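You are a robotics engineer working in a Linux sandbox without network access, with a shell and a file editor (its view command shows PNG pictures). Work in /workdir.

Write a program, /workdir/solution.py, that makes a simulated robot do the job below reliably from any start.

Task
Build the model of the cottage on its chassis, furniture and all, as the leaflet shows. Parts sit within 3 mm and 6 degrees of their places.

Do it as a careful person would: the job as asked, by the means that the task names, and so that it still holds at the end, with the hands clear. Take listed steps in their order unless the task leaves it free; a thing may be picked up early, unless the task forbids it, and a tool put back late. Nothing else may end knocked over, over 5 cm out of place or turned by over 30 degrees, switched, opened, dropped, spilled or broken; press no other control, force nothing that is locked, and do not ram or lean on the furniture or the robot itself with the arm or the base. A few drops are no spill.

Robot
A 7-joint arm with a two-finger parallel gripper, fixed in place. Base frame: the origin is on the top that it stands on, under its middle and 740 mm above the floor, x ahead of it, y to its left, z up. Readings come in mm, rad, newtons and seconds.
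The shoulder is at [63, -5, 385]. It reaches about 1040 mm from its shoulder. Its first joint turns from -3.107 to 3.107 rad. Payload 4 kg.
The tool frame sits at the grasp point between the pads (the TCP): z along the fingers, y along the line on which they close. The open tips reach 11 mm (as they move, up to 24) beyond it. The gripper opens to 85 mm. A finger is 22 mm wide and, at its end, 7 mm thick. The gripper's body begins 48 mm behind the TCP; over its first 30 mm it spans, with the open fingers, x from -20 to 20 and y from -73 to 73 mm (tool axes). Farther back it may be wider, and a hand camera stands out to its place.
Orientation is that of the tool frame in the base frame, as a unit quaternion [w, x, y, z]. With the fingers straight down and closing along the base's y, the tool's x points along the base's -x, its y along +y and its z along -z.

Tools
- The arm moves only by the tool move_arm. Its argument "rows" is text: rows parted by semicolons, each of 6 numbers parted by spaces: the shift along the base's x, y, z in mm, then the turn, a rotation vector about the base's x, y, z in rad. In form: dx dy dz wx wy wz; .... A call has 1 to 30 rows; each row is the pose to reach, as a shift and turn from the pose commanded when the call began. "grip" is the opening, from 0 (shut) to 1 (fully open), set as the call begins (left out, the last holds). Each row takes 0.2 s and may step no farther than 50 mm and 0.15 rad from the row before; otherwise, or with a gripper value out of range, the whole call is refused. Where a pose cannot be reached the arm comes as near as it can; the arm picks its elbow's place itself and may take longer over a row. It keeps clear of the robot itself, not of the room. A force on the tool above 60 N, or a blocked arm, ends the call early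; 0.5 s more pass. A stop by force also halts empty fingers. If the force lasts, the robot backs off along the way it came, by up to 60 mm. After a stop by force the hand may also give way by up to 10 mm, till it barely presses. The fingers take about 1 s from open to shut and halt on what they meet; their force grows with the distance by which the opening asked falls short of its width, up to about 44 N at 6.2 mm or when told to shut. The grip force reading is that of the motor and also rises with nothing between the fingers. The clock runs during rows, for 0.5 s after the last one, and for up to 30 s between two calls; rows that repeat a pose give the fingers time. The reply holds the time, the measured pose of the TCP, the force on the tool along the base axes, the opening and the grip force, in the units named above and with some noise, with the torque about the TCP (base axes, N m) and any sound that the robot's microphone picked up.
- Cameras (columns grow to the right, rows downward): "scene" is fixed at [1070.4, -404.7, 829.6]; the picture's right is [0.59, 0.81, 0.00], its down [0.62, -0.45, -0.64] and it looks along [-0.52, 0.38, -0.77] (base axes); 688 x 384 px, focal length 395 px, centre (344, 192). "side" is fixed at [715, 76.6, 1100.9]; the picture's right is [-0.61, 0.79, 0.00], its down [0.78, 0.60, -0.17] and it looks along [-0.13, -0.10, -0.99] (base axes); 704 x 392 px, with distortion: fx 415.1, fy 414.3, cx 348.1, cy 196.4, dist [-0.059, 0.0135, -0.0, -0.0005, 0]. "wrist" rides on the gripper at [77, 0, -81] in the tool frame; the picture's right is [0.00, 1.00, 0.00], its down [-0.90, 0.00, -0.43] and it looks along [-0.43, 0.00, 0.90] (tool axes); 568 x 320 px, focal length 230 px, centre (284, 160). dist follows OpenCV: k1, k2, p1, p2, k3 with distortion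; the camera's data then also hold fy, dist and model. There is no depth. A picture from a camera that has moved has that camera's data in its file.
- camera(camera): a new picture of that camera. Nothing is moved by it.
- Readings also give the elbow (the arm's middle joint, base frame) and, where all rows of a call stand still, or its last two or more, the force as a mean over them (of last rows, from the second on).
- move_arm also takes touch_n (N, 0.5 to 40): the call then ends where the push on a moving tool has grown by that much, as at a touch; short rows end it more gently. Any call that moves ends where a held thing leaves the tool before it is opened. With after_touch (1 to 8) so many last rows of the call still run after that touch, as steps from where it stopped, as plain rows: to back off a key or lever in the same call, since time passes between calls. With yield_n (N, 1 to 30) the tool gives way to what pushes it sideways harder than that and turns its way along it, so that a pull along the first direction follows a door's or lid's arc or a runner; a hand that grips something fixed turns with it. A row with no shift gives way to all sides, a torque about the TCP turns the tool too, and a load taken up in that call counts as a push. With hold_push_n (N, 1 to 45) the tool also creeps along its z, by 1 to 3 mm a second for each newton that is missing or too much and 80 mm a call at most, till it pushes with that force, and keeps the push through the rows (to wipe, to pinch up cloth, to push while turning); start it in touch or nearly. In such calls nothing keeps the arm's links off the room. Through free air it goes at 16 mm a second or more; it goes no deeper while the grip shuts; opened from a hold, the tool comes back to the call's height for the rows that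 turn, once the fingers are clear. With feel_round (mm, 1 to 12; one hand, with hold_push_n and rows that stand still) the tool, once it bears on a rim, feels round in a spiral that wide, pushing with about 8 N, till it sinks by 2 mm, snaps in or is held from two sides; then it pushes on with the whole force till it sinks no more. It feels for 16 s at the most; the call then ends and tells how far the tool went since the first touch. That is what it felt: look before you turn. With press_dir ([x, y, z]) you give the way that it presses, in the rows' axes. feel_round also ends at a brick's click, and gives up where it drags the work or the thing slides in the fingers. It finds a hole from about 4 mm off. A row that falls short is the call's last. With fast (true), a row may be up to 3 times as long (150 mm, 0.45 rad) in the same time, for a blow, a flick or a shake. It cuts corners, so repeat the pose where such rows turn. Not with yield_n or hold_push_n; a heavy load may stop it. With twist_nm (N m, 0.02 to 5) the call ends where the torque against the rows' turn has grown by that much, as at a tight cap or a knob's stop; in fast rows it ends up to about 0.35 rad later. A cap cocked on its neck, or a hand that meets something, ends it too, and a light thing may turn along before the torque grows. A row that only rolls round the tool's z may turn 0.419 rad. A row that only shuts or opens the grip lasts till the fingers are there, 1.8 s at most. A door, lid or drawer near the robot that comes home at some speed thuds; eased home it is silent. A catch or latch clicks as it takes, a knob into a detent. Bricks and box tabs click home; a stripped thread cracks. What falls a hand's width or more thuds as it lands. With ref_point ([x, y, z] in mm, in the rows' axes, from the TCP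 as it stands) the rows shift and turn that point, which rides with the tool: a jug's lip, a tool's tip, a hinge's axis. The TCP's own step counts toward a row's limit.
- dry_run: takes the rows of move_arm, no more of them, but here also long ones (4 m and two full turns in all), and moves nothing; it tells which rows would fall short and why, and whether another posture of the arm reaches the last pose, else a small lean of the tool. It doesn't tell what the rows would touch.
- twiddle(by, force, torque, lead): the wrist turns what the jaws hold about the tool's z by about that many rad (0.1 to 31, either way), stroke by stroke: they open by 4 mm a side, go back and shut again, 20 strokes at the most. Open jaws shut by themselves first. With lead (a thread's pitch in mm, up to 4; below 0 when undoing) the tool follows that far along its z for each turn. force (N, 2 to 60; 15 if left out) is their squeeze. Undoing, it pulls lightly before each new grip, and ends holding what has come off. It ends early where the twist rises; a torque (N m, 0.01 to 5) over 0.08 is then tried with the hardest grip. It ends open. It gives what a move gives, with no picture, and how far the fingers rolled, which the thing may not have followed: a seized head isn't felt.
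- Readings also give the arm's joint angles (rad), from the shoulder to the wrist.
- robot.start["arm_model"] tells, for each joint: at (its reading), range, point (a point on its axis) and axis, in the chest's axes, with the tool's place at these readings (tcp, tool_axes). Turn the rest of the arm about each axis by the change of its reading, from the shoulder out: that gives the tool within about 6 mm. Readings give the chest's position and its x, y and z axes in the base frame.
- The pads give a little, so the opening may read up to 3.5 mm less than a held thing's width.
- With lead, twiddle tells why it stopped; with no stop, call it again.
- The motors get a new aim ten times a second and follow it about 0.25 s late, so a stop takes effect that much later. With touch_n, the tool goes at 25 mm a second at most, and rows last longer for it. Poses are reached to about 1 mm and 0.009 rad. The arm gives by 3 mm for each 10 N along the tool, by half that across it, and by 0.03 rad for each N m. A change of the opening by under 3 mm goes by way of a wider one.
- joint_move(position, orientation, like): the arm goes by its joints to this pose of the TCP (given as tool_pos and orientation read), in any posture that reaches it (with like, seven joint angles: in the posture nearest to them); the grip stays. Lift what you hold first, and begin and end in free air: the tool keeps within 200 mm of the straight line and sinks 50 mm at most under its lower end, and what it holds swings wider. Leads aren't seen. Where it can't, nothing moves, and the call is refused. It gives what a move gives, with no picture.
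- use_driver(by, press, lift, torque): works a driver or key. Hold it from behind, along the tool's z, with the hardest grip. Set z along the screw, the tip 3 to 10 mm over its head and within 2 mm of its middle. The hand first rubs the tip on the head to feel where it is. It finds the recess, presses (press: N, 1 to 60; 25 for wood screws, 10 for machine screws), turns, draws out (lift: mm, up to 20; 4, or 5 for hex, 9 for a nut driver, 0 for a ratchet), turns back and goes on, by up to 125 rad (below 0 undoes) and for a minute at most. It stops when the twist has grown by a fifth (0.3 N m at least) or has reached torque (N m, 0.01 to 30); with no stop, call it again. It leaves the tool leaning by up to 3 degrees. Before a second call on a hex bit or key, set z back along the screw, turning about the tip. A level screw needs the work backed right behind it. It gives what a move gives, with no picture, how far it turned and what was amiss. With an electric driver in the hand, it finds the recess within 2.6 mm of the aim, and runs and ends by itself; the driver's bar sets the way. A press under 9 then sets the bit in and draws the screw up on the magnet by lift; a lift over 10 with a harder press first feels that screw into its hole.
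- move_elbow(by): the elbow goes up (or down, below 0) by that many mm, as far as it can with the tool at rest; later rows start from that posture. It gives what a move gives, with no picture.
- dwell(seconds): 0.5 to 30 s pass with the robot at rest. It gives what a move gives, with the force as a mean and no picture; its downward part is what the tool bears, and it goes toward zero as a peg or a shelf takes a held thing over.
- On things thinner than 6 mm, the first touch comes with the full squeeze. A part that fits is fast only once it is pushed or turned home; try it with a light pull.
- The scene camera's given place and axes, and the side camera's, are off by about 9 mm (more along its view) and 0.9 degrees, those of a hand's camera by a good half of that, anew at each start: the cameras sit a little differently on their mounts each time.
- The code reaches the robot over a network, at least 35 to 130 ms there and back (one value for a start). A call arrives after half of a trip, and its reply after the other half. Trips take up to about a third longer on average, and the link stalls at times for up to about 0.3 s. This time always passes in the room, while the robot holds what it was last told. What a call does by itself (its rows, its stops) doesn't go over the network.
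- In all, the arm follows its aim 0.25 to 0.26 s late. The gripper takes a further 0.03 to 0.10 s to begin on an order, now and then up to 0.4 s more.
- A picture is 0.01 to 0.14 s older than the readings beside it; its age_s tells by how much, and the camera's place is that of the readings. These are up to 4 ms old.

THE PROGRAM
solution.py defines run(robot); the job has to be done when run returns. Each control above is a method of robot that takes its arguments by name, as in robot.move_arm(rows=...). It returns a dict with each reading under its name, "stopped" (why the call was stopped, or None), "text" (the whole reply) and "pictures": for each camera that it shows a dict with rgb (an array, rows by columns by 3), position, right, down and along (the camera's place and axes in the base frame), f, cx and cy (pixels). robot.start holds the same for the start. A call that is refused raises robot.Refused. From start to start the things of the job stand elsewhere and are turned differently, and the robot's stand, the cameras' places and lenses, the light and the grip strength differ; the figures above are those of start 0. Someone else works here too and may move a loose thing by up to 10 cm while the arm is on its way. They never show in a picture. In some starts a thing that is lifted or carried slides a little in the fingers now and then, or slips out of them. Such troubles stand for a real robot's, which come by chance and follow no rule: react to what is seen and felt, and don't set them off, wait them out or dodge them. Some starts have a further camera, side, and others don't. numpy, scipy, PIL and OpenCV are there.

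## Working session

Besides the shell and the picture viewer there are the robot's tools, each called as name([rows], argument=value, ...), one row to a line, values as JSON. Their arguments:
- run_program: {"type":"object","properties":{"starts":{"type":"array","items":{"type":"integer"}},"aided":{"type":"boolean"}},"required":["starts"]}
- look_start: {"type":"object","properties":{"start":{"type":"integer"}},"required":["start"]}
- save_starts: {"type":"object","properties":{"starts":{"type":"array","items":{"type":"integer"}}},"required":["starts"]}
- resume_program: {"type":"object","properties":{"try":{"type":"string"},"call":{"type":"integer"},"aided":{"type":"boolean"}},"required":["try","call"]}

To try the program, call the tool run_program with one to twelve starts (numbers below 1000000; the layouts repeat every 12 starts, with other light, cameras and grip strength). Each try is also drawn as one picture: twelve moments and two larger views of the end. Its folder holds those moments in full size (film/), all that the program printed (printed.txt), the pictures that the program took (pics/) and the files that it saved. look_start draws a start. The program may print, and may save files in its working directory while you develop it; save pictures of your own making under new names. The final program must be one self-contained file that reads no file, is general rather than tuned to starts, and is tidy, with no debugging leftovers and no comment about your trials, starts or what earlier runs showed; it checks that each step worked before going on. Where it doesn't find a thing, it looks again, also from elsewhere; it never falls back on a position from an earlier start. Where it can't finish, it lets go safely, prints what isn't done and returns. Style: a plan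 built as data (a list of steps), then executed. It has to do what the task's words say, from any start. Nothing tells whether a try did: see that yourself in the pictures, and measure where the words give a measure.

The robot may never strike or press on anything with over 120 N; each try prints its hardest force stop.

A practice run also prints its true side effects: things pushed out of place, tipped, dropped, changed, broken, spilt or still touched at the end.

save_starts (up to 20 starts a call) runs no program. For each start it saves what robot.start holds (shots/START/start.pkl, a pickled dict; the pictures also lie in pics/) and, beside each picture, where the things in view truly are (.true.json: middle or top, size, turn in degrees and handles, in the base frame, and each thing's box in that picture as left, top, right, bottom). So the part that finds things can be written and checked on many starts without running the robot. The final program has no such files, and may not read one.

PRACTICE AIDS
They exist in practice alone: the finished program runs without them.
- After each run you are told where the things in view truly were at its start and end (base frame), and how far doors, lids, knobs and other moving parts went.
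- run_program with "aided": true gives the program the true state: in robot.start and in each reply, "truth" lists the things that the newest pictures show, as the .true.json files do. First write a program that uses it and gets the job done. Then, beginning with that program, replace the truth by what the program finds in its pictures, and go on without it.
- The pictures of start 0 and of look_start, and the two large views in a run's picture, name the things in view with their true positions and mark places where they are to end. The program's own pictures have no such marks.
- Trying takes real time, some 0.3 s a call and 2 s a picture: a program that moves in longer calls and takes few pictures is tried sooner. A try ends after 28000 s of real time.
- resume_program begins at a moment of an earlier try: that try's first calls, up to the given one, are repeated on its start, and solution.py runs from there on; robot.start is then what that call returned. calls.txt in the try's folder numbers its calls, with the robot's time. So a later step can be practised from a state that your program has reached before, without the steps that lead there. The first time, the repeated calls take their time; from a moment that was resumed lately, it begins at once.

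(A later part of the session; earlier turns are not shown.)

```bash
cd /workdir; cat src/s5_search.py src/s6_arm.py
```

```text
# ---------------------------------------------------------------- finding things by their paints and outlines

# Middle and spread of each paint in (warmth, greenness, brightness): logarithms, relative to the deck's wood.
PAINTS = {
    "table": ((-1.05, -0.10, -0.75), (0.25, 0.10, 0.40)),
    "wood": ((0.03, 0.01, -0.50), (0.22, 0.10, 1.10)),
    "gravel": ((-0.52, -0.02, -0.60), (0.22, 0.10, 0.90)),
    "hole": ((-0.50, -0.10, -3.20), (1.50, 0.60, 1.40)),
    "white": ((-0.94, -0.08, 0.10), (0.25, 0.10, 0.90)),
    "glazing": ((-1.10, -0.10, -1.60), (0.60, 0.15, 1.60)),
    "counter": ((-0.10, 0.00, -1.50), (0.50, 0.12, 0.70)),
    "blue": ((-2.60, -0.13, -0.85), (0.55, 0.20, 0.80)),
    "brown": ((0.65, -0.03, -1.70), (0.40, 0.12, 1.10)),
    "orange": ((1.30, 0.09, -1.30), (0.40, 0.13, 1.10)),
    "tile": ((-0.20, -0.30, -2.00), (0.40, 0.11, 1.00)),
    "stone": ((-0.85, -0.08, -1.90), (0.30, 0.10, 0.80)),
    "dark": ((-0.97, -0.13, -2.80), (0.35, 0.14, 1.20)),
    "green": ((-0.60, 0.35, -2.20), (0.50, 0.20, 1.00)),
    "lime": ((-0.88, 0.35, -0.70), (0.25, 0.13, 1.00)),
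    "beige": ((-0.37, 0.00, -0.40), (0.22, 0.10, 0.90)),
    "cream": ((-0.45, -0.02, -0.50), (0.30, 0.10, 0.90)),
}
STILL = np.zeros((1, 3))


def tones(light):
    red, green, blue = np.moveaxis(np.log(light + 0.003), -1, 0)
    return np.stack([red - blue, green - (red + blue) / 2, green], -1)


def balance(views, chassis):
    """Set a camera's colour cast from the bare deck of the porch."""
    points = apply(chassis, lattice(30, 10) * (0.5, 1, 0) + (125, 0, DECK))
    seen = [lookup(view.light, view.pixels(points[view.shows(points)])) for view in views]
    views[0].lens.cast = np.median(tones(np.vstack(seen)), axis=0)


def lattice(reach, step, axes=np.eye(3)[:2]):
    ticks = np.arange(-reach, reach + 1e-6, step)
    return np.array(list(itertools.product(ticks, ticks))) @ axes


class Canvas:
    """A view as evidence for one shape, without the pixels that other bodies take up."""

    def __init__(self, view, shape, others=()):
        self.view = view
        self.names = sorted(set(shape.paints) & set(PAINTS))
        self.layer_of = np.array([self.names.index(paint) if paint in self.names else -1 for paint in shape.paints])
        self.free = view.free.copy()
        for body in others:
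            view.blot(self.free, body)
        self.free[[0, -1]] = self.free[:, [0, -1]] = 0

    def layers(self):
        """For each paint, how much more a pixel is like it than like the table; last, how unlike all of them."""
        tone = tones(self.view.light) - np.float32(self.view.lens.cast)
        table, *likes = [np.exp(-0.5 * (((tone - middle) / spread) ** 2).sum(-1))
                         for middle, spread in np.float32([PAINTS[name] for name in ["table", *self.names]])]
        inner = [2 * like / (like + table + 0.15) - 1 for like in likes]
        return np.stack([*inner, -np.max(inner, axis=0)], -1)

    def samples(self, body, count):
        """Points on the body and just around its outline as this view shows it, with their layers and weights."""
        view = self.view
        corners = view.pixels(apply(body.pose, body.shape.corners))
        low, high = corners.min(0).clip(-50, view.size), corners.max(0).clip(0, view.size + 50)
        step = max(np.sqrt(np.prod(high - low) / count), 1.0)
        grid = np.stack(np.meshgrid(*[np.arange(a - 2.5 * step, b + 2.5 * step, step) for a, b in zip(low, high)]), -1)
        rays = view.rays(grid.reshape(-1, 2))
        depth, face = body.shape.cast(body.local(view.eye), rays @ body.pose[:3, :3])
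        layer = self.layer_of[face]
        hit = (face >= 0).reshape(grid.shape[:2]).astype(np.uint8)
        around = (cv2.dilate(hit, np.ones((5, 5), np.uint8)) > hit).ravel()
        layer[around], depth[around] = len(self.names), np.linalg.norm(body.middle - view.eye)
        keep = layer >= 0
        weight = np.bincount(layer[keep])[layer[keep]] ** -0.25
        return view.eye + rays[keep] * depth[keep, None], layer[keep], weight / max(weight.sum(), 1e-9)

    def judge(self, body, shifts, count):
        """The evidence for the body at each shift, and the share of it that this view shows there."""
        points, layer, weight = self.samples(body, count)
        uv = self.view.pixels(points + shifts[:, None]).clip(0, self.view.size - 1).astype(np.intp)
        free = self.free[uv[..., 1], uv[..., 0]] * weight
        return (self.layers[uv[..., 1], uv[..., 0], layer] * free).sum(1), free.sum(1)


def scan(canvases, shape, poses, shifts=STILL, count=400):
    """Of these poses and shifts, how well the paints agree (-1 to 1) at the best one, and that pose."""
    results = []
    for T in poses:
        evidence, shown = np.sum([canvas.judge(Body(shape, T), shifts, count) for canvas in canvases], axis=0)
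        scores = evidence / (shown + 0.3)
        results.append((scores.max(), shifted(T, shifts[scores.argmax()])))
    return max(results, key=lambda result: result[0])


@dataclass
class Area:
    """A rectangle of the table: ranges along the x and y of a pose."""
    frame: np.ndarray
    xs: tuple
    ys: tuple

    def points(self, step, z):
        return apply(self.frame, [(x, y, z) for x in np.arange(*self.xs, step) for y in np.arange(*self.ys, step)])


def around(point, reach):
    return Area(flat(*point[:2]), (-reach, reach), (-reach, reach))


def grain_at_levels(canvases, frame, size, cell, levels):
    """The views' mean edge directions on level planes, in the cells of a grid that starts at the frame."""
    total = np.zeros((len(levels), size[1], size[0], 3), np.float32)
    for canvas in canvases:
        view = canvas.view
        grain, sharpness = view.grain
        turned = grain * np.complex64(np.exp(-2j * np.radians(yaw_of(frame))))
        layers = np.dstack([turned.real, turned.imag, np.ones_like(sharpness)]) * (sharpness * canvas.free)[..., None]
        layers = cv2.GaussianBlur(layers, (0, 0), max(0.4 * cell * view.focal / view.eye[2], 0.7))
        lens = np.array([[view.focal, 0, view.centre[0] - 0.5], [0, view.focal, view.centre[1] - 0.5], [0, 0, 1]])
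        for plan, z in zip(total, levels):
            to_picture = lens @ (inverse(view.pose) @ raised(frame, z))[:3, [0, 1, 3]] * (cell, cell, 1)
            plan += cv2.warpPerspective(layers, to_picture, size, flags=cv2.INTER_LINEAR | cv2.WARP_INVERSE_MAP)
    return np.complex64((total[..., 0] + 1j * total[..., 1]) / (total[..., 2] + 0.1 * np.percentile(total[0, ..., 2], 90) + 1e-6))


def outlines(canvases, shape, rest, area, symmetry, count):
    """The poses in an area where the edges that a resting shape shows from above best follow those in the views."""
    rest = pose(-apply(rest, shape.middle) * (1, 1, 0)) @ rest
    picked = shape.clear_edges(apply(inverse(rest), (0, 0, 1e5)), 2e5)[0]
    points, tangents = apply(rest, shape.points[picked]), shape.tangents[picked] @ rest[:3, :3].T
    heading = unit(tangents[:, :2]) @ (1, 1j)
    lengthwise = (np.abs(heading.real) > np.abs(heading.imag)).astype(int)
    doubled = -heading ** 2 / np.bincount(lengthwise)[lengthwise] / 2
    radius = np.hypot(points[:, 0], points[:, 1]).max()
    cell = 1.5 + radius / 30
    tier = np.unique(np.round(points[:, 2] / cell / 1.5), return_inverse=True)[1]
    levels = np.bincount(tier, points[:, 2]) / np.bincount(tier)
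    half = int(radius / cell) + 1
    frame = area.frame @ pose((area.xs[0] - half * cell, area.ys[0] - half * cell, 0))
    across, down = [int((b - a) / cell) + 1 for a, b in (area.xs, area.ys)]
    size = tuple(fft.next_fast_len(n + 2 * half) for n in (across, down))
    spectra = fft.fft2(grain_at_levels(canvases, frame, size, cell, levels))
    yaws = np.linspace(0, 360 / symmetry, int(4.5 * radius / cell / symmetry) + 1, endpoint=False)
    scores = []
    for yaw in yaws:
        cells = np.round(points @ about("z", yaw)[:2].T / cell)
        in_x, in_y = [np.exp(np.complex64(2j * np.pi * np.outer(at, fft.fftfreq(n)))) for at, n in zip(cells.T, size)]
        in_x *= np.conj(doubled * np.exp(2j * np.radians(yaw)))[:, None]
        product = sum(spectrum * (in_y[tier == k].T @ in_x[tier == k]) for k, spectrum in enumerate(spectra))
        scores.append(fft.ifft2(product).real[half:half + down, half:half + across])
    scores = np.array(scores)
    spread = np.array([cv2.dilate(score, np.ones((5, 5), np.uint8)) for score in scores])
    peaks = np.argwhere(scores == functools.reduce(np.maximum, (np.roll(spread, by, 0) for by in range(-2, 3))))
    peaks = peaks[np.argsort(-scores[tuple(peaks.T)], kind="stable")[:count]]
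    return [(scores[k, j, i], frame @ flat((i + half) * cell, (j + half) * cell, 0, yaws[k]) @ rest) for k, j, i in peaks]


@dataclass
class Find:
    """A pose with how well the paints and the edges agree there."""
    pose: np.ndarray
    paints: float
    edges: float

    @property
    def score(self):
        return self.paints + self.edges


def best_views(canvases, middle, count):
    def cost(canvas):
        shown = lookup(canvas.free, canvas.view.pixels(middle + lattice(15, 15))).mean()
        return np.linalg.norm(canvas.view.eye - middle) / canvas.view.focal / (shown + 1e-3)
    ranked = sorted(canvases, key=cost)
    return [canvas for canvas in ranked[:count] if cost(canvas) < 2 * cost(ranked[0])]


def settle(canvases, body, others, slack=ON_TABLE, radii=(4, 2.5, 1.5)):
    """Fit a roughly placed body to its edges, and rate the result."""
    fitted = fit([canvas.view for canvas in canvases], body, others, slack, pose(body.middle), radii)
    return Find(fitted.pose, scan(canvases, body.shape, [fitted.pose])[0], fitted.share)


def search(views, shape, area, others=(), symmetry=1, slack=ON_TABLE, rests=(np.eye(4),)):
    """The best matches for a shape that lies, in one of its resting poses, somewhere in the area."""
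    canvases = [Canvas(view, shape, others) for view in views]
    rough = []
    for rest in rests:
        for score, T in outlines(canvases, shape, rest, area, symmetry, 25):
            near = best_views(canvases, apply(T, shape.middle), 3)
            rough.append((2 * score + scan(near, shape, [T])[0], T, near))
    finds = []
    for _, T, near in sorted(rough, key=lambda item: -item[0])[:4]:
        turns = [pose(T[:3, 3], about("z", turn * 80 / shape.radius) @ T[:3, :3]) for turn in range(-2, 3)]
        finds.append(settle(near, Body(shape, scan(near, shape, turns, lattice(4.5, 1.5), 800)[1]), others, slack))
    return sorted(finds, key=lambda find: -find.score)


def match_print(view, poses, shifts):
    """Of these poses and shifts of the leaflet, how well its print correlates with the view at best, and where."""
    x, y = [grid.ravel() for grid in np.meshgrid(np.arange(-204, 205, 12.0), np.arange(6, 295, 12.0))]
    model = -sum(dark * np.exp(-(((x - u) / a) ** 2 + ((y - v) / b) ** 2) ** 2) for u, v, a, b, dark in BLOTS)
    brightness = cv2.GaussianBlur(np.log(view.light[..., 1] + 0.01), (0, 0), 1.5)
    results = []
    for T in poses:
        uv = view.pixels(apply(T @ PAGE, np.c_[x, y, 0 * x]) + shifts[:, None])
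        shown = view.inside(uv) & (lookup(view.free, uv) > 0)
        seen, meant = [unit((values - (values * shown).sum(1, keepdims=True) / (shown.sum(1, keepdims=True) + 1e-6)) * shown)
                       for values in (lookup(brightness, uv), model)]
        scores = (seen * meant).sum(1) * np.minimum(shown.mean(1) / 0.7, 1)
        results.append((scores.max(), shifted(T, shifts[scores.argmax()])))
    return max(results, key=lambda result: result[0])


def resting_poses(shape):
    """The poses in which a shape can lie on the table."""
    planes = np.unique(ConvexHull(shape.corners - shape.middle).equations.round(3) + 0.0, axis=0)
    rests = []
    for *normal, offset in planes:
        exits = -planes[:, 3] / np.maximum(planes[:, :3] @ normal, 1e-6)
        if np.sort(exits)[1] > -offset * 1.005:
            R = Rotation.align_vectors([[0, 0, -1]], [normal])[0].as_matrix()
            rests.append(pose((0, 0, -(shape.corners @ R[2]).min()), R))
    return rests

# ---------------------------------------------------------------- the arm

FULL_OPENING = 85.0
STRETCH = (256.0, 724.0)


def line(A, B, step=40.0, turning=7.5):
    """Poses along the straight way from A to B, without A."""
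    mm, degrees = gap(A, B)
    count = int(np.ceil(max(mm / step, degrees / turning, 1)))
    turn = rotvec(B[:3, :3] @ A[:3, :3].T)
    return [pose(A[:3, 3] + (B[:3, 3] - A[:3, 3]) * t, rotation(turn * t) @ A[:3, :3])
            for t in np.arange(1, count + 1) / count]


def through(*poses, step=40.0):
    return [T for A, B in zip(poses, poses[1:]) if max(gap(A, B)) > 1e-3 for T in line(A, B, step)]


class Arm:
    """The arm with its hand and camera; aim is the pose last commanded."""

    def __init__(self, robot):
        self.robot, self.reply = robot, robot.start
        self.aim, self.exact = self.now, False
        self.lens = Lens(MOUNT)
        model = robot.start["arm_model"]
        joints = np.array(model["point"]) + robot.start["chest position"]
        self.shoulder = np.r_[joints[0, :2], joints[1, 2]]
        self.hand = np.linalg.norm(np.subtract(model["tcp"], model["point"][5]))
        self.upper, self.fore = [np.linalg.norm(joints[i + 2] - joints[i]) for i in (1, 3)]

    @property
    def now(self):
        w, x, y, z = self.reply["orientation"]
        return pose(self.reply["tool_pos"], Rotation.from_quat([x, y, z, w]).as_matrix())

    @property
    def opening(self):
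        return float(self.reply["grip_width"])

    def polar(self, T):
        """A tool pose as the wrist's bearing and radius, the TCP's height, the lean (two angles) and the roll."""
        wrist = T[:3, 3] - self.hand * T[:3, 2] - self.shoulder
        bearing = np.degrees(np.arctan2(wrist[1], wrist[0]))
        R = about("z", -bearing) @ T[:3, :3]
        lean = unit(np.cross([0, 0, -1], R[:, 2])) * np.arccos(np.clip(-R[2, 2], -1, 1))
        roll = wrap(180 + yaw_of(rotation(-lean) @ R @ DOWN))
        return np.array([bearing, np.hypot(*wrist[:2]), T[2, 3], lean[0], lean[1], roll])

    def unpolar(self, values):
        """The tool pose for such values, drawn in or pushed out to where the wrist can be."""
        bearing, radius, height, lean_x, lean_y, roll = values
        R = about("z", bearing) @ rotation([lean_x, lean_y, 0]) @ about("z", roll - 180) @ DOWN
        level = height - self.hand * R[2, 2] - self.shoulder[2]
        radius = np.clip(radius, *np.sqrt(np.maximum(np.square(STRETCH) - level ** 2, 150 ** 2)))
        return at_height(pose(self.shoulder + about("z", bearing)[:, 0] * radius + self.hand * R[:, 2], R), height)

    def reaches(self, T):
        """Whether the stretch of the arm and the bend of the wrist stay inside their ranges."""
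        wrist = T[:3, 3] - self.hand * T[:3, 2] - self.shoulder
        stretch, radius = np.linalg.norm(wrist), np.hypot(*wrist[:2])
        if not STRETCH[0] < stretch < STRETCH[1]:
            return False
        rise = np.arctan2(wrist[2], radius) - np.arccos((self.fore ** 2 + stretch ** 2 - self.upper ** 2)
                                                        / (2 * self.fore * stretch))
        forearm = np.r_[np.cos(rise) * wrist[:2] / radius, np.sin(rise)]
        bend = np.degrees(np.arccos(np.clip(forearm @ T[:3, 2], -1, 1)))
        return bend < 110

    def swing(self, A, B):
        """Poses on the way from A to B that goes round the shoulder and keeps the last joint in range."""
        a, b = self.polar(A), self.polar(B)
        fine = [self.unpolar(a + (b - a) * t) for t in np.linspace(0, 1, 11)]
        mm, degrees = np.max([gap(P, Q) for P, Q in zip(fine, fine[1:])], axis=0) * 10
        count = int(np.ceil(max(mm / 40, degrees / 7.5, 1)))
        return [self.unpolar(a + (b - a) * t) for t in np.arange(1, count) / count] + [B]

    def lifted(self, T, height):
        return T if T[2, 3] >= height else self.unpolar(self.polar(at_height(T, height)))

    def rows(self, poses):
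        steps = [np.r_[T[:3, 3] - self.aim[:3, 3], rotvec(T[:3, :3] @ self.aim[:3, :3].T)] for T in poses]
        return ";".join(" ".join(f"{value:.5f}" for value in step) for step in steps)

    def follow(self, poses, opening=None, **options):
        """Move through the poses; False if the arm stopped early or fell short."""
        if opening is not None:
            options["grip"] = float(np.clip(opening / FULL_OPENING, 0, 1))
        poses = [T for A, B in zip([self.aim, *poses], poses) for T in line(A, B, 48, 8.4)]
        for first in range(0, len(poses), 28):
            batch = poses[first:first + 28]
            self.reply = self.robot.move_arm(rows=self.rows(batch), **options)
            short = self.reply["stopped"] or "out of reach" in self.reply["text"]
            if short and not {"touch_n", "feel_round"} & set(options): trace("SHORT", self.reply["text"].split("\n")[-1])  # dev
            if short or "hold_push_n" in options or "yield_n" in options:
                self.aim, self.exact = self.now, False
                return not short
            self.aim = batch[-1]
        return True

    def go(self, *poses, step=40.0, **options):
        """Move along straight lines and come to rest."""
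        return self.follow(through(self.aim, *poses, step=step) + [poses[-1]] * 2, **options)

    def set_fingers(self, opening):
        self.follow([self.aim], opening=opening)

    def settle(self, within=0.8):
        """In free air, go onto the aim by the joints: that ends closer than rows do, also after a move by feel."""
        if not self.exact or gap(self.now, self.aim)[0] > within:
            x, y, z, w = Rotation.from_matrix(self.aim[:3, :3]).as_quat().tolist()
            with contextlib.suppress(self.robot.Refused):
                self.reply = self.robot.joint_move(position=self.aim[:3, 3].tolist(), orientation=[w, x, y, z],
                                                   like=list(self.reply["joint angles"]))
                self.exact = True

    def look(self):
        picture = self.robot.camera(camera="wrist")["pictures"]["wrist"]
        carrier = pose(self.reply["tool_pos"], camera_pose(picture)[:3, :3] @ MOUNT[:3, :3].T)
        return View(picture, self.lens, carrier, [Body(fingers(round(self.opening)), carrier)])

    def look_from_outside(self):
        picture = self.robot.camera(camera="scene")["pictures"]["scene"]
        return View(picture, Lens(camera_pose(picture)), np.eye(4), [Body(hand(round(self.opening)), self.now)])
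```

```bash
cd /workdir; cat src/s7_plans.py src/s8_site.py
```

```text
# ---------------------------------------------------------------- what stands on the table, and ways to take it

HOVER = 70.0
FREE = 15.0


@dataclass(eq=False)
class Thing:
    """Something on the table, with the parts that stand in it (by name, as bodies in its frame)."""
    shape: Shape
    pose: np.ndarray
    symmetry: int = 1
    riders: dict = field(default_factory=dict)
    rests: tuple = (np.eye(4),)

    def rider(self, name):
        return Body(self.riders[name].shape, self.pose @ self.riders[name].pose)

    def pieces(self, *without):
        return [Body(self.shape, self.pose)] + [self.rider(name) for name in self.riders if name not in without]

    def whole(self):
        return joined(*self.pieces()) if self.riders else Body(self.shape, self.pose)


def room(movers, bodies):
    """The least clearance between any of the moving bodies and the table or any other body."""
    lowest = min(mover.bounds[0][2] for mover in movers)
    return min([lowest] + [mover.clearance(body) for mover in movers for body in bodies])


def backed(T, by):
    return shifted(T, -by * T[:3, 2])


def turned(T, degrees, centre):
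    """The pose turned round the upright through a point."""
    return flat(*centre[:2], 0, degrees) @ pose((-centre[0], -centre[1], 0)) @ T


def twins(T, symmetry):
    """The poses in which a part looks as it does in this one."""
    return [T @ flat(0, 0, 0, yaw) for yaw in range(0, 360, 360 // symmetry)]


@dataclass(eq=False)
class Hold:
    """A way to hold a part: the tool's pose in the part's frame, the width between the pads, and the angle by
    which the closing fingers turn the part where it lies."""
    tool: np.ndarray
    width: float
    skew: float
    cost: float

    @property
    def wide(self):
        return int(min(self.width + 16 + abs(self.skew), FULL_OPENING))

    @property
    def loose(self):
        return int(self.width + 6)

    def aligned(self, part):
        return turned(part.pose, self.skew, part.middle)

    def grasp(self, part):
        return self.aligned(part) @ self.tool

    def centred(self, seen):
        """A part's pose in the tool frame, with only those departures from this hold that the pads allow."""
        off = seen @ self.tool
        return nudge(np.r_[off[:3, 3] * (1, 0, 1), rotvec(off) * (0, 1, 0)]) @ inverse(self.tool)


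def holds(kind, skews):
    """The holds on a part, with the tool upright or leaning round the line on which the pads close."""
    for grip, flip, lean, skew in itertools.product(kind.grips, (0, 180), range(-60, 61, 5), skews):
        R = about("z", flip + 90 * (grip.axis == "x")) @ about("y", lean) @ DOWN
        tips = np.array([grip.x, grip.y, grip.tips + 11 * abs(np.sin(np.radians(lean)))]) + 8 * R[:, 2] * (1, 1, 0)
        for twin in twins(np.eye(4), 4)[:1 + (kind.symmetry == 4)]:
            yield Hold(twin @ pose(tips - R[:, 2] * tip_reach(grip.width), R), grip.width, skew,
                       grip.cost + 0.4 * abs(lean) + 0.6 * abs(skew))


@dataclass(eq=False)
class Carry:
    """How a part gets from where it lies to a goal: the hold, the shift that frees it for the lift, its end pose."""
    hold: Hold
    dodge: np.ndarray
    goal: np.ndarray
    relay: bool = False


def way_out(arm, part, hold, bodies):
    """The shortest level shift after which the held part can be lifted straight up, or None."""
    for dodge in sorted(lattice(75, 15), key=np.linalg.norm):
        poses = [shifted(raised(hold.aligned(part), rise), dodge * share)
                 for rise, share in ((60, 1), (40, 1), (FREE + 8, 1), (FREE + 4, 0.5), (85, 1), (110, 1))]
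        if all(arm.reaches(T @ hold.tool) for T in poses[:-2]) and all(
                room([Body(part.shape, T), Body(hand(int(hold.width)), T @ hold.tool)], bodies) > 3 for T in poses):
            return dodge
    return None


def plan_carry(arm, kind, part, goals, bodies, skews=(0,), limit=np.inf):
    """The cheapest way to bring a part to one of the goal poses with the hand in reach and clear, or None."""
    best = None
    for hold in sorted(holds(kind, skews), key=lambda hold: hold.cost):
        if hold.cost >= limit:
            break
        grasp = hold.grasp(part)
        if not (arm.reaches(grasp) and arm.reaches(backed(grasp, HOVER))):
            continue
        ends = [goal for goal in goals if all(arm.reaches(raised(goal @ hold.tool, rise)) for rise in (0, 45, 90))]
        spare = min(room([Body(hand(hold.wide), backed(grasp, by))], [part, *bodies])
                    for by in (0, 25, HOVER)) if ends else 0
        for goal in ends if spare > 2 else ():
            release = goal @ hold.tool
            least = min(spare, *[room([Body(hand(hold.loose), T)], bodies)
                                 for T in (release, raised(release, 30), backed(release, 30), backed(release, HOVER))])
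            rolls = np.array([arm.polar(T)[5] for T in (arm.aim, grasp, release)])
            cost = (hold.cost + 3 * max(6 - least, 0) + 0.004 * np.abs(np.diff(rolls)).sum()
                    + 0.3 * (np.abs(rolls[1:]) - 160).clip(0).sum())
            dodge = way_out(arm, part, hold, bodies) if least > 1.5 and cost < limit else None
            if dodge is not None and cost + 0.2 * np.linalg.norm(dodge) < limit:
                limit = cost + 0.2 * np.linalg.norm(dodge)
                best = Carry(hold, dodge, goal)
    return best


def plan_relay(arm, kind, part, goals, bodies, table):
    """A carry to a free spot on the table from which the part is easy to bring to one of the goals, or None."""
    hull = ConvexHull(table).equations
    margin = min(20, (kind.shape.high - kind.shape.low)[:2].min() / 2)
    spots = [part.middle * (1, 1, 0) + shift for shift in sorted(lattice(450, 30), key=np.linalg.norm)]
    spots = [spot for spot in spots if (hull[:, :2] @ spot[:2] + hull[:, 2]).max() < -margin
             and 300 < np.linalg.norm((spot - arm.shoulder)[:2]) < 700]
    tried = 0
    for spot in spots:
        stops = [flat(*spot[:2], 0, yaw_of(part.pose) + turn) for turn in (0, 30, -30, 60, -60, 90, -90, 135, -135, 180)]
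        stops = (T for T in stops if room([Body(part.shape, raised(T, 30))], []) > 0
                 and all(Body(part.shape, T).clearance(body) > 18 for body in bodies))
        stops = [T for T in stops if plan_carry(arm, kind, Body(part.shape, T), goals, bodies, limit=25)]
        carry = stops and plan_carry(arm, kind, part, stops, bodies, (0, 12, -12, 24, -24))
        tried += bool(stops)
        if carry:
            return Carry(carry.hold, carry.dodge, carry.goal, relay=True)
        if tried > 5:
            break
    return None

# ---------------------------------------------------------------- getting about and keeping track

FAIR, SURE = 0.6, 0.95
SAFE_HEIGHT = 320.0
UNCALIBRATED = (15, 15, 8, 1, 1, 3)


def vantage(target, yaw, tilt, distance):
    """The tool pose from which the hand's camera looks at a point."""
    R = about("z", yaw) @ about("y", -tilt) @ DOWN
    return pose(target - R @ MOUNT[:3, 2] * distance - R @ MOUNT[:3, 3], R)


def in_sight(T, points):
    """Which points the hand's camera shows well from a tool pose, past the fingers."""
    q = apply(inverse(T @ MOUNT), points)
    across, down = np.abs(q[:, 0]) / q[:, 2].clip(1), q[:, 1] / q[:, 2].clip(1)
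    return (across < 1.12) & (np.abs(down) < 0.58) & ((down < 0.1) | (across < 0.2)) & (np.linalg.norm(q, axis=1) < 460)


def nearest_twin(T, symmetry, to):
    return min(twins(T, symmetry), key=lambda twin: gap(twin, to)[1])


class Site:
    """The things on the table as last seen, and the arm that moves among them; held is a body in the tool frame."""

    def __init__(self, robot):
        self.arm = Arm(robot)
        self.things = {"robot": Thing(ROBOT_STAND, np.eye(4))}
        self.held = None
        self.ceiling = SAFE_HEIGHT - 40
        self.table = np.zeros((0, 2))

    @property
    def house(self):
        return self.things["chassis"]

    @property
    def bench(self):
        return Area(self.house.pose, (-600, 640), (-340, 220))

    def bodies(self, *without):
        return [body for name, thing in self.things.items() if name not in without for body in thing.pieces(*without)]

    def load(self, T):
        return [Body(self.held.shape, T @ self.held.pose)] if self.held else []

    def movers(self, T):
        return [Body(hand(round(self.arm.opening)), T), *self.load(T)]

    def travel(self, T):
        """Go to a tool pose over everything that stands on the table."""
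        arm, bodies = self.arm, self.bodies()
        for height in range(120, 441, 20):
            start = arm.lifted(arm.aim, height)
            way = [start, *arm.swing(start, arm.lifted(T, height))]
            if all(room(self.movers(P), []) > self.ceiling for P in way) and all(
                    room(self.movers(P), bodies) > 22 for P in way):
                break
        arrived = arm.follow(through(arm.aim, start) + way[1:] + through(way[-1], T) + [T] * 2)
        trace("travel", height, len(way), arrived)  # dev
        if not arrived and (arm.reply["stopped"] or max(gap(arm.now, T)) > 8):
            raise Trouble("the arm was held up on its way")
        arm.settle(8)

    def look_at(self, target, distance, yaws=range(0, 360, 30)):
        """A list with one view of a point, from the handiest of these headings; empty if none is open."""
        arm, bodies = self.arm, self.bodies()
        spots = [(vantage(target, yaw, tilt, distance), abs(tilt)) for tilt in (0, 20, -20, 35) for yaw in yaws]
        spots = [(len(arm.swing(arm.aim, T)) + 2 * tilt, T) for T, tilt in spots
                 if arm.reaches(T) and abs(arm.polar(T)[5]) < 165]
        for _, T in sorted(spots, key=lambda spot: spot[0]):
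            tall = [body for body in bodies if body.distance(target[None])[0] > 1]
            if room(self.movers(T), bodies) > 25 and not any(body.hides((T @ MOUNT)[:3, 3], target[None])[0] for body in tall):
                self.travel(T)
                return [arm.look()]
        return []

    def survey(self, area, height=230):
        """Views that together show an area twice over, as far as it can be seen."""
        arm, bodies, points = self.arm, self.bodies(), area.points(40, 15)
        points = points[np.linalg.norm(points - arm.shoulder * (1, 1, 0), axis=1) < 920]
        spots = [self.house.pose @ pose((x, y, height), about("z", yaw) @ about("y", -tilt) @ DOWN) for x, y, yaw, tilt
                 in itertools.product(range(-500, 601, 100), range(-300, 61, 90), range(0, 360, 45), (0, 15))]
        spots = [T for T in spots if arm.reaches(T) and abs(arm.polar(T)[5]) < 165]
        eyes, shown = np.array([(T @ MOUNT)[:3, 3] for T in spots]), np.array([in_sight(T, points) for T in spots])
        need, chosen, views = np.full(len(points), 2), [], []
        while len(chosen) < 10 and (gains := shown @ (need * (need + 1) / 2)).max() >= 8:
            best = gains.argmax()
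            if room(self.movers(spots[best]), bodies) > 25:
                chosen.append(spots[best])
                hidden = np.any([body.hides(eyes[best], points) for body in bodies], axis=0)
                need = np.maximum(need - (shown[best] & ~hidden), 0)
                shown[np.linalg.norm(eyes - eyes[best], axis=1) < 100] = False
            shown[best] = False
        while chosen:
            self.travel(chosen.pop(int(np.argmin([len(arm.swing(arm.aim, T)) for T in chosen]))))
            views.append(arm.look())
        return views

    def locate(self, name, thing, area, views):
        """Find a thing in an area, with closer looks at the best match while there is doubt; False if not there."""
        shape, others = thing.whole().shape, self.bodies(name)
        for turn in (0, 180, 90, 270, None):
            best, *rest = search(views, shape, area, others, thing.symmetry, rests=thing.rests)
            rivals = [find.score for find in rest if max(gap(nearest_twin(find.pose, thing.symmetry, best.pose), best.pose)) > 12]
            trace("locate", name, best.paints, best.edges, max(rivals, default=0), best.pose[:3, 3], yaw_of(best.pose), len(views))  # dev
            if turn is None or best.score > max(SURE, max(rivals, default=0) + 0.25):
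                break
            heading = yaw_of(views[-1].carrier) + turn
            views += self.look_at(apply(best.pose, shape.middle), 150 + shape.radius, heading + np.arange(-60, 61, 30))
        if best.score > FAIR:
            thing.pose = nearest_twin(best.pose, thing.symmetry, thing.pose)
            self.things[name] = thing
        return best.score > FAIR

    def relocate(self, name):
        """Find a thing that is no longer where it was: first close by, then all over the bench."""
        thing = self.things.pop(name)
        nearby = around(thing.whole().middle, 150)
        try:
            self.things[name] = thing
            for area, height in ((nearby, 230), (self.bench, 230), (self.bench, 290)):
                if self.locate(name, thing, area, self.survey(area, height)):
                    return
        finally:
            self.things[name] = thing
        raise Trouble(f"the {name} is nowhere to be seen")

    def sight(self, name, view):
        """Bring a thing's pose up to date with a view; False if the view shows that it is not there."""
        thing, others = self.things[name], self.bodies(name) + self.load(view.carrier)
        body = thing.whole()
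        found = fit([view], body, others, frame=pose(body.middle), radii=(6, 3, 1.5))
        trace("sight", name, found.share, found.count, scan([Canvas(view, body.shape, others)], body.shape, [found.pose])[0], six(found.pose, thing.pose))  # dev
        if found.share > 0.4:
            thing.pose = found.pose
        return found.share > 0.4 or found.count < 30

    def find_chassis(self):
        """Find the chassis and calibrate the hand's camera on it."""
        arm = self.arm
        home = arm.lifted(arm.aim, SAFE_HEIGHT)
        arm.go(home)
        view = arm.look_from_outside()
        for turn in range(0, 420, 60):
            score, hint = outlines([Canvas(view, CHASSIS)], CHASSIS, np.eye(4), around(arm.shoulder, 850), 1, 1)[0]
            trace("hint", score, hint[:3, 3], yaw_of(hint))  # dev
            if score > 0.3 and self.calibrate_at(hint[:3, 3]):
                return
            self.travel(turned(raised(home, 60), turn, home[:3, 3]))
            view = arm.look()
        raise Trouble("the chassis is nowhere to be seen")

    def calibrate_at(self, spot):
        views = self.look_at(spot + (0, 0, DECK), 400)
        hints = [T for view in views
                 for _, T in outlines([Canvas(view, CHASSIS)], CHASSIS, np.eye(4), around(spot, 160), 1, 3)]
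        fits = [fit(views, Body(CHASSIS, T), slack=UNCALIBRATED, radii=(8, 5, 3, 2)) for T in hints]
        trace("confirm", np.array([found.share for found in fits]))  # dev
        fits = [found for found in sorted(fits, key=lambda found: -found.share)[:1] if found.share > 0.4]
        if not fits:
            return False
        rough, self.ceiling = flat(*fits[0].pose[:2, 3], 0, yaw_of(fits[0].pose)), 150
        for x, yaw, distance in ((-40, 0, 270), (90, 90, 230), (100, 180, 270), (-30, 270, 290)):
            views += self.look_at(apply(rough, (x, 0, DECK)), distance, yaw_of(rough) + yaw + np.array([0, 25, -25]))
        fits += [fit([view], Body(CHASSIS, rough), slack=UNCALIBRATED, radii=(12, 8, 5, 3, 2)) for view in views[1:]]
        good = [(view, found.pose) for view, found in zip(views, fits) if found.share > 0.55]
        trace("cal", np.array([found.share for found in fits]))  # dev
        self.ceiling = SAFE_HEIGHT - 40
        if len(good) >= 3:
            views, guesses = zip(*good)
            found = calibrate(views, CHASSIS, guesses)
            trace("calibrated", found.share, found.pose[:3, 3], yaw_of(found.pose), six(self.arm.lens.mount, MOUNT))  # dev
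            if found.share > 0.65:
                self.things["chassis"] = Thing(CHASSIS, found.pose)
                balance(views, found.pose)
                return True
        self.arm.lens.mount = MOUNT
        return False

    def find_leaflet(self):
        """Find the leaflet behind the chassis; until then the arm travels high enough to pass over it."""
        house = self.house.pose
        for x in (40, -120, 200):
            for view in self.look_at(apply(house, (x, 150, 0)), 480, yaw_of(house) + np.array([90, 60, 120])):
                score, T = match_print(view, [house @ flat(0, 250, 0, yaw) for yaw in range(-30, 31, 6)], lattice(300, 15))
                score, T = match_print(view, [T @ flat(0, 0, 0, yaw) for yaw in range(-6, 7, 2)], lattice(30, 5))
                trace("leaflet", score, (inverse(house) @ T)[:3, 3], yaw_of(inverse(house) @ T))  # dev
                if score > 0.62:
                    self.things["leaflet"], self.ceiling = Thing(LEAFLET, T), 105
                    return

    def find_parts(self):
        """Find the loose parts and the holders, the plainest first; those not found are sought again when needed."""
        waiting = {step.name: Thing(step.kind.shape, np.eye(4), step.kind.symmetry) for step in PLAN}
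        for name, (shape, symmetry) in HOLDERS.items():
            riders = {step.name: Body(step.kind.shape, flat(*step.slot)) for step in PLAN if step.holder == name}
            waiting[name] = Thing(shape, np.eye(4), symmetry, riders)
        missing = SEARCH_ORDER
        for height in (230, 290, 200):
            views = self.survey(self.bench, height)
            missing = [name for name in missing if not self.locate(name, waiting[name], self.bench, views)]
            if not missing:
                break
        else:
            raise Trouble("not found: " + ", ".join(missing))
        self.table = np.vstack([apply(thing.pose, thing.shape.corners)[:, :2]
                                for name, thing in self.things.items() if name not in ("robot", "leaflet")])
```

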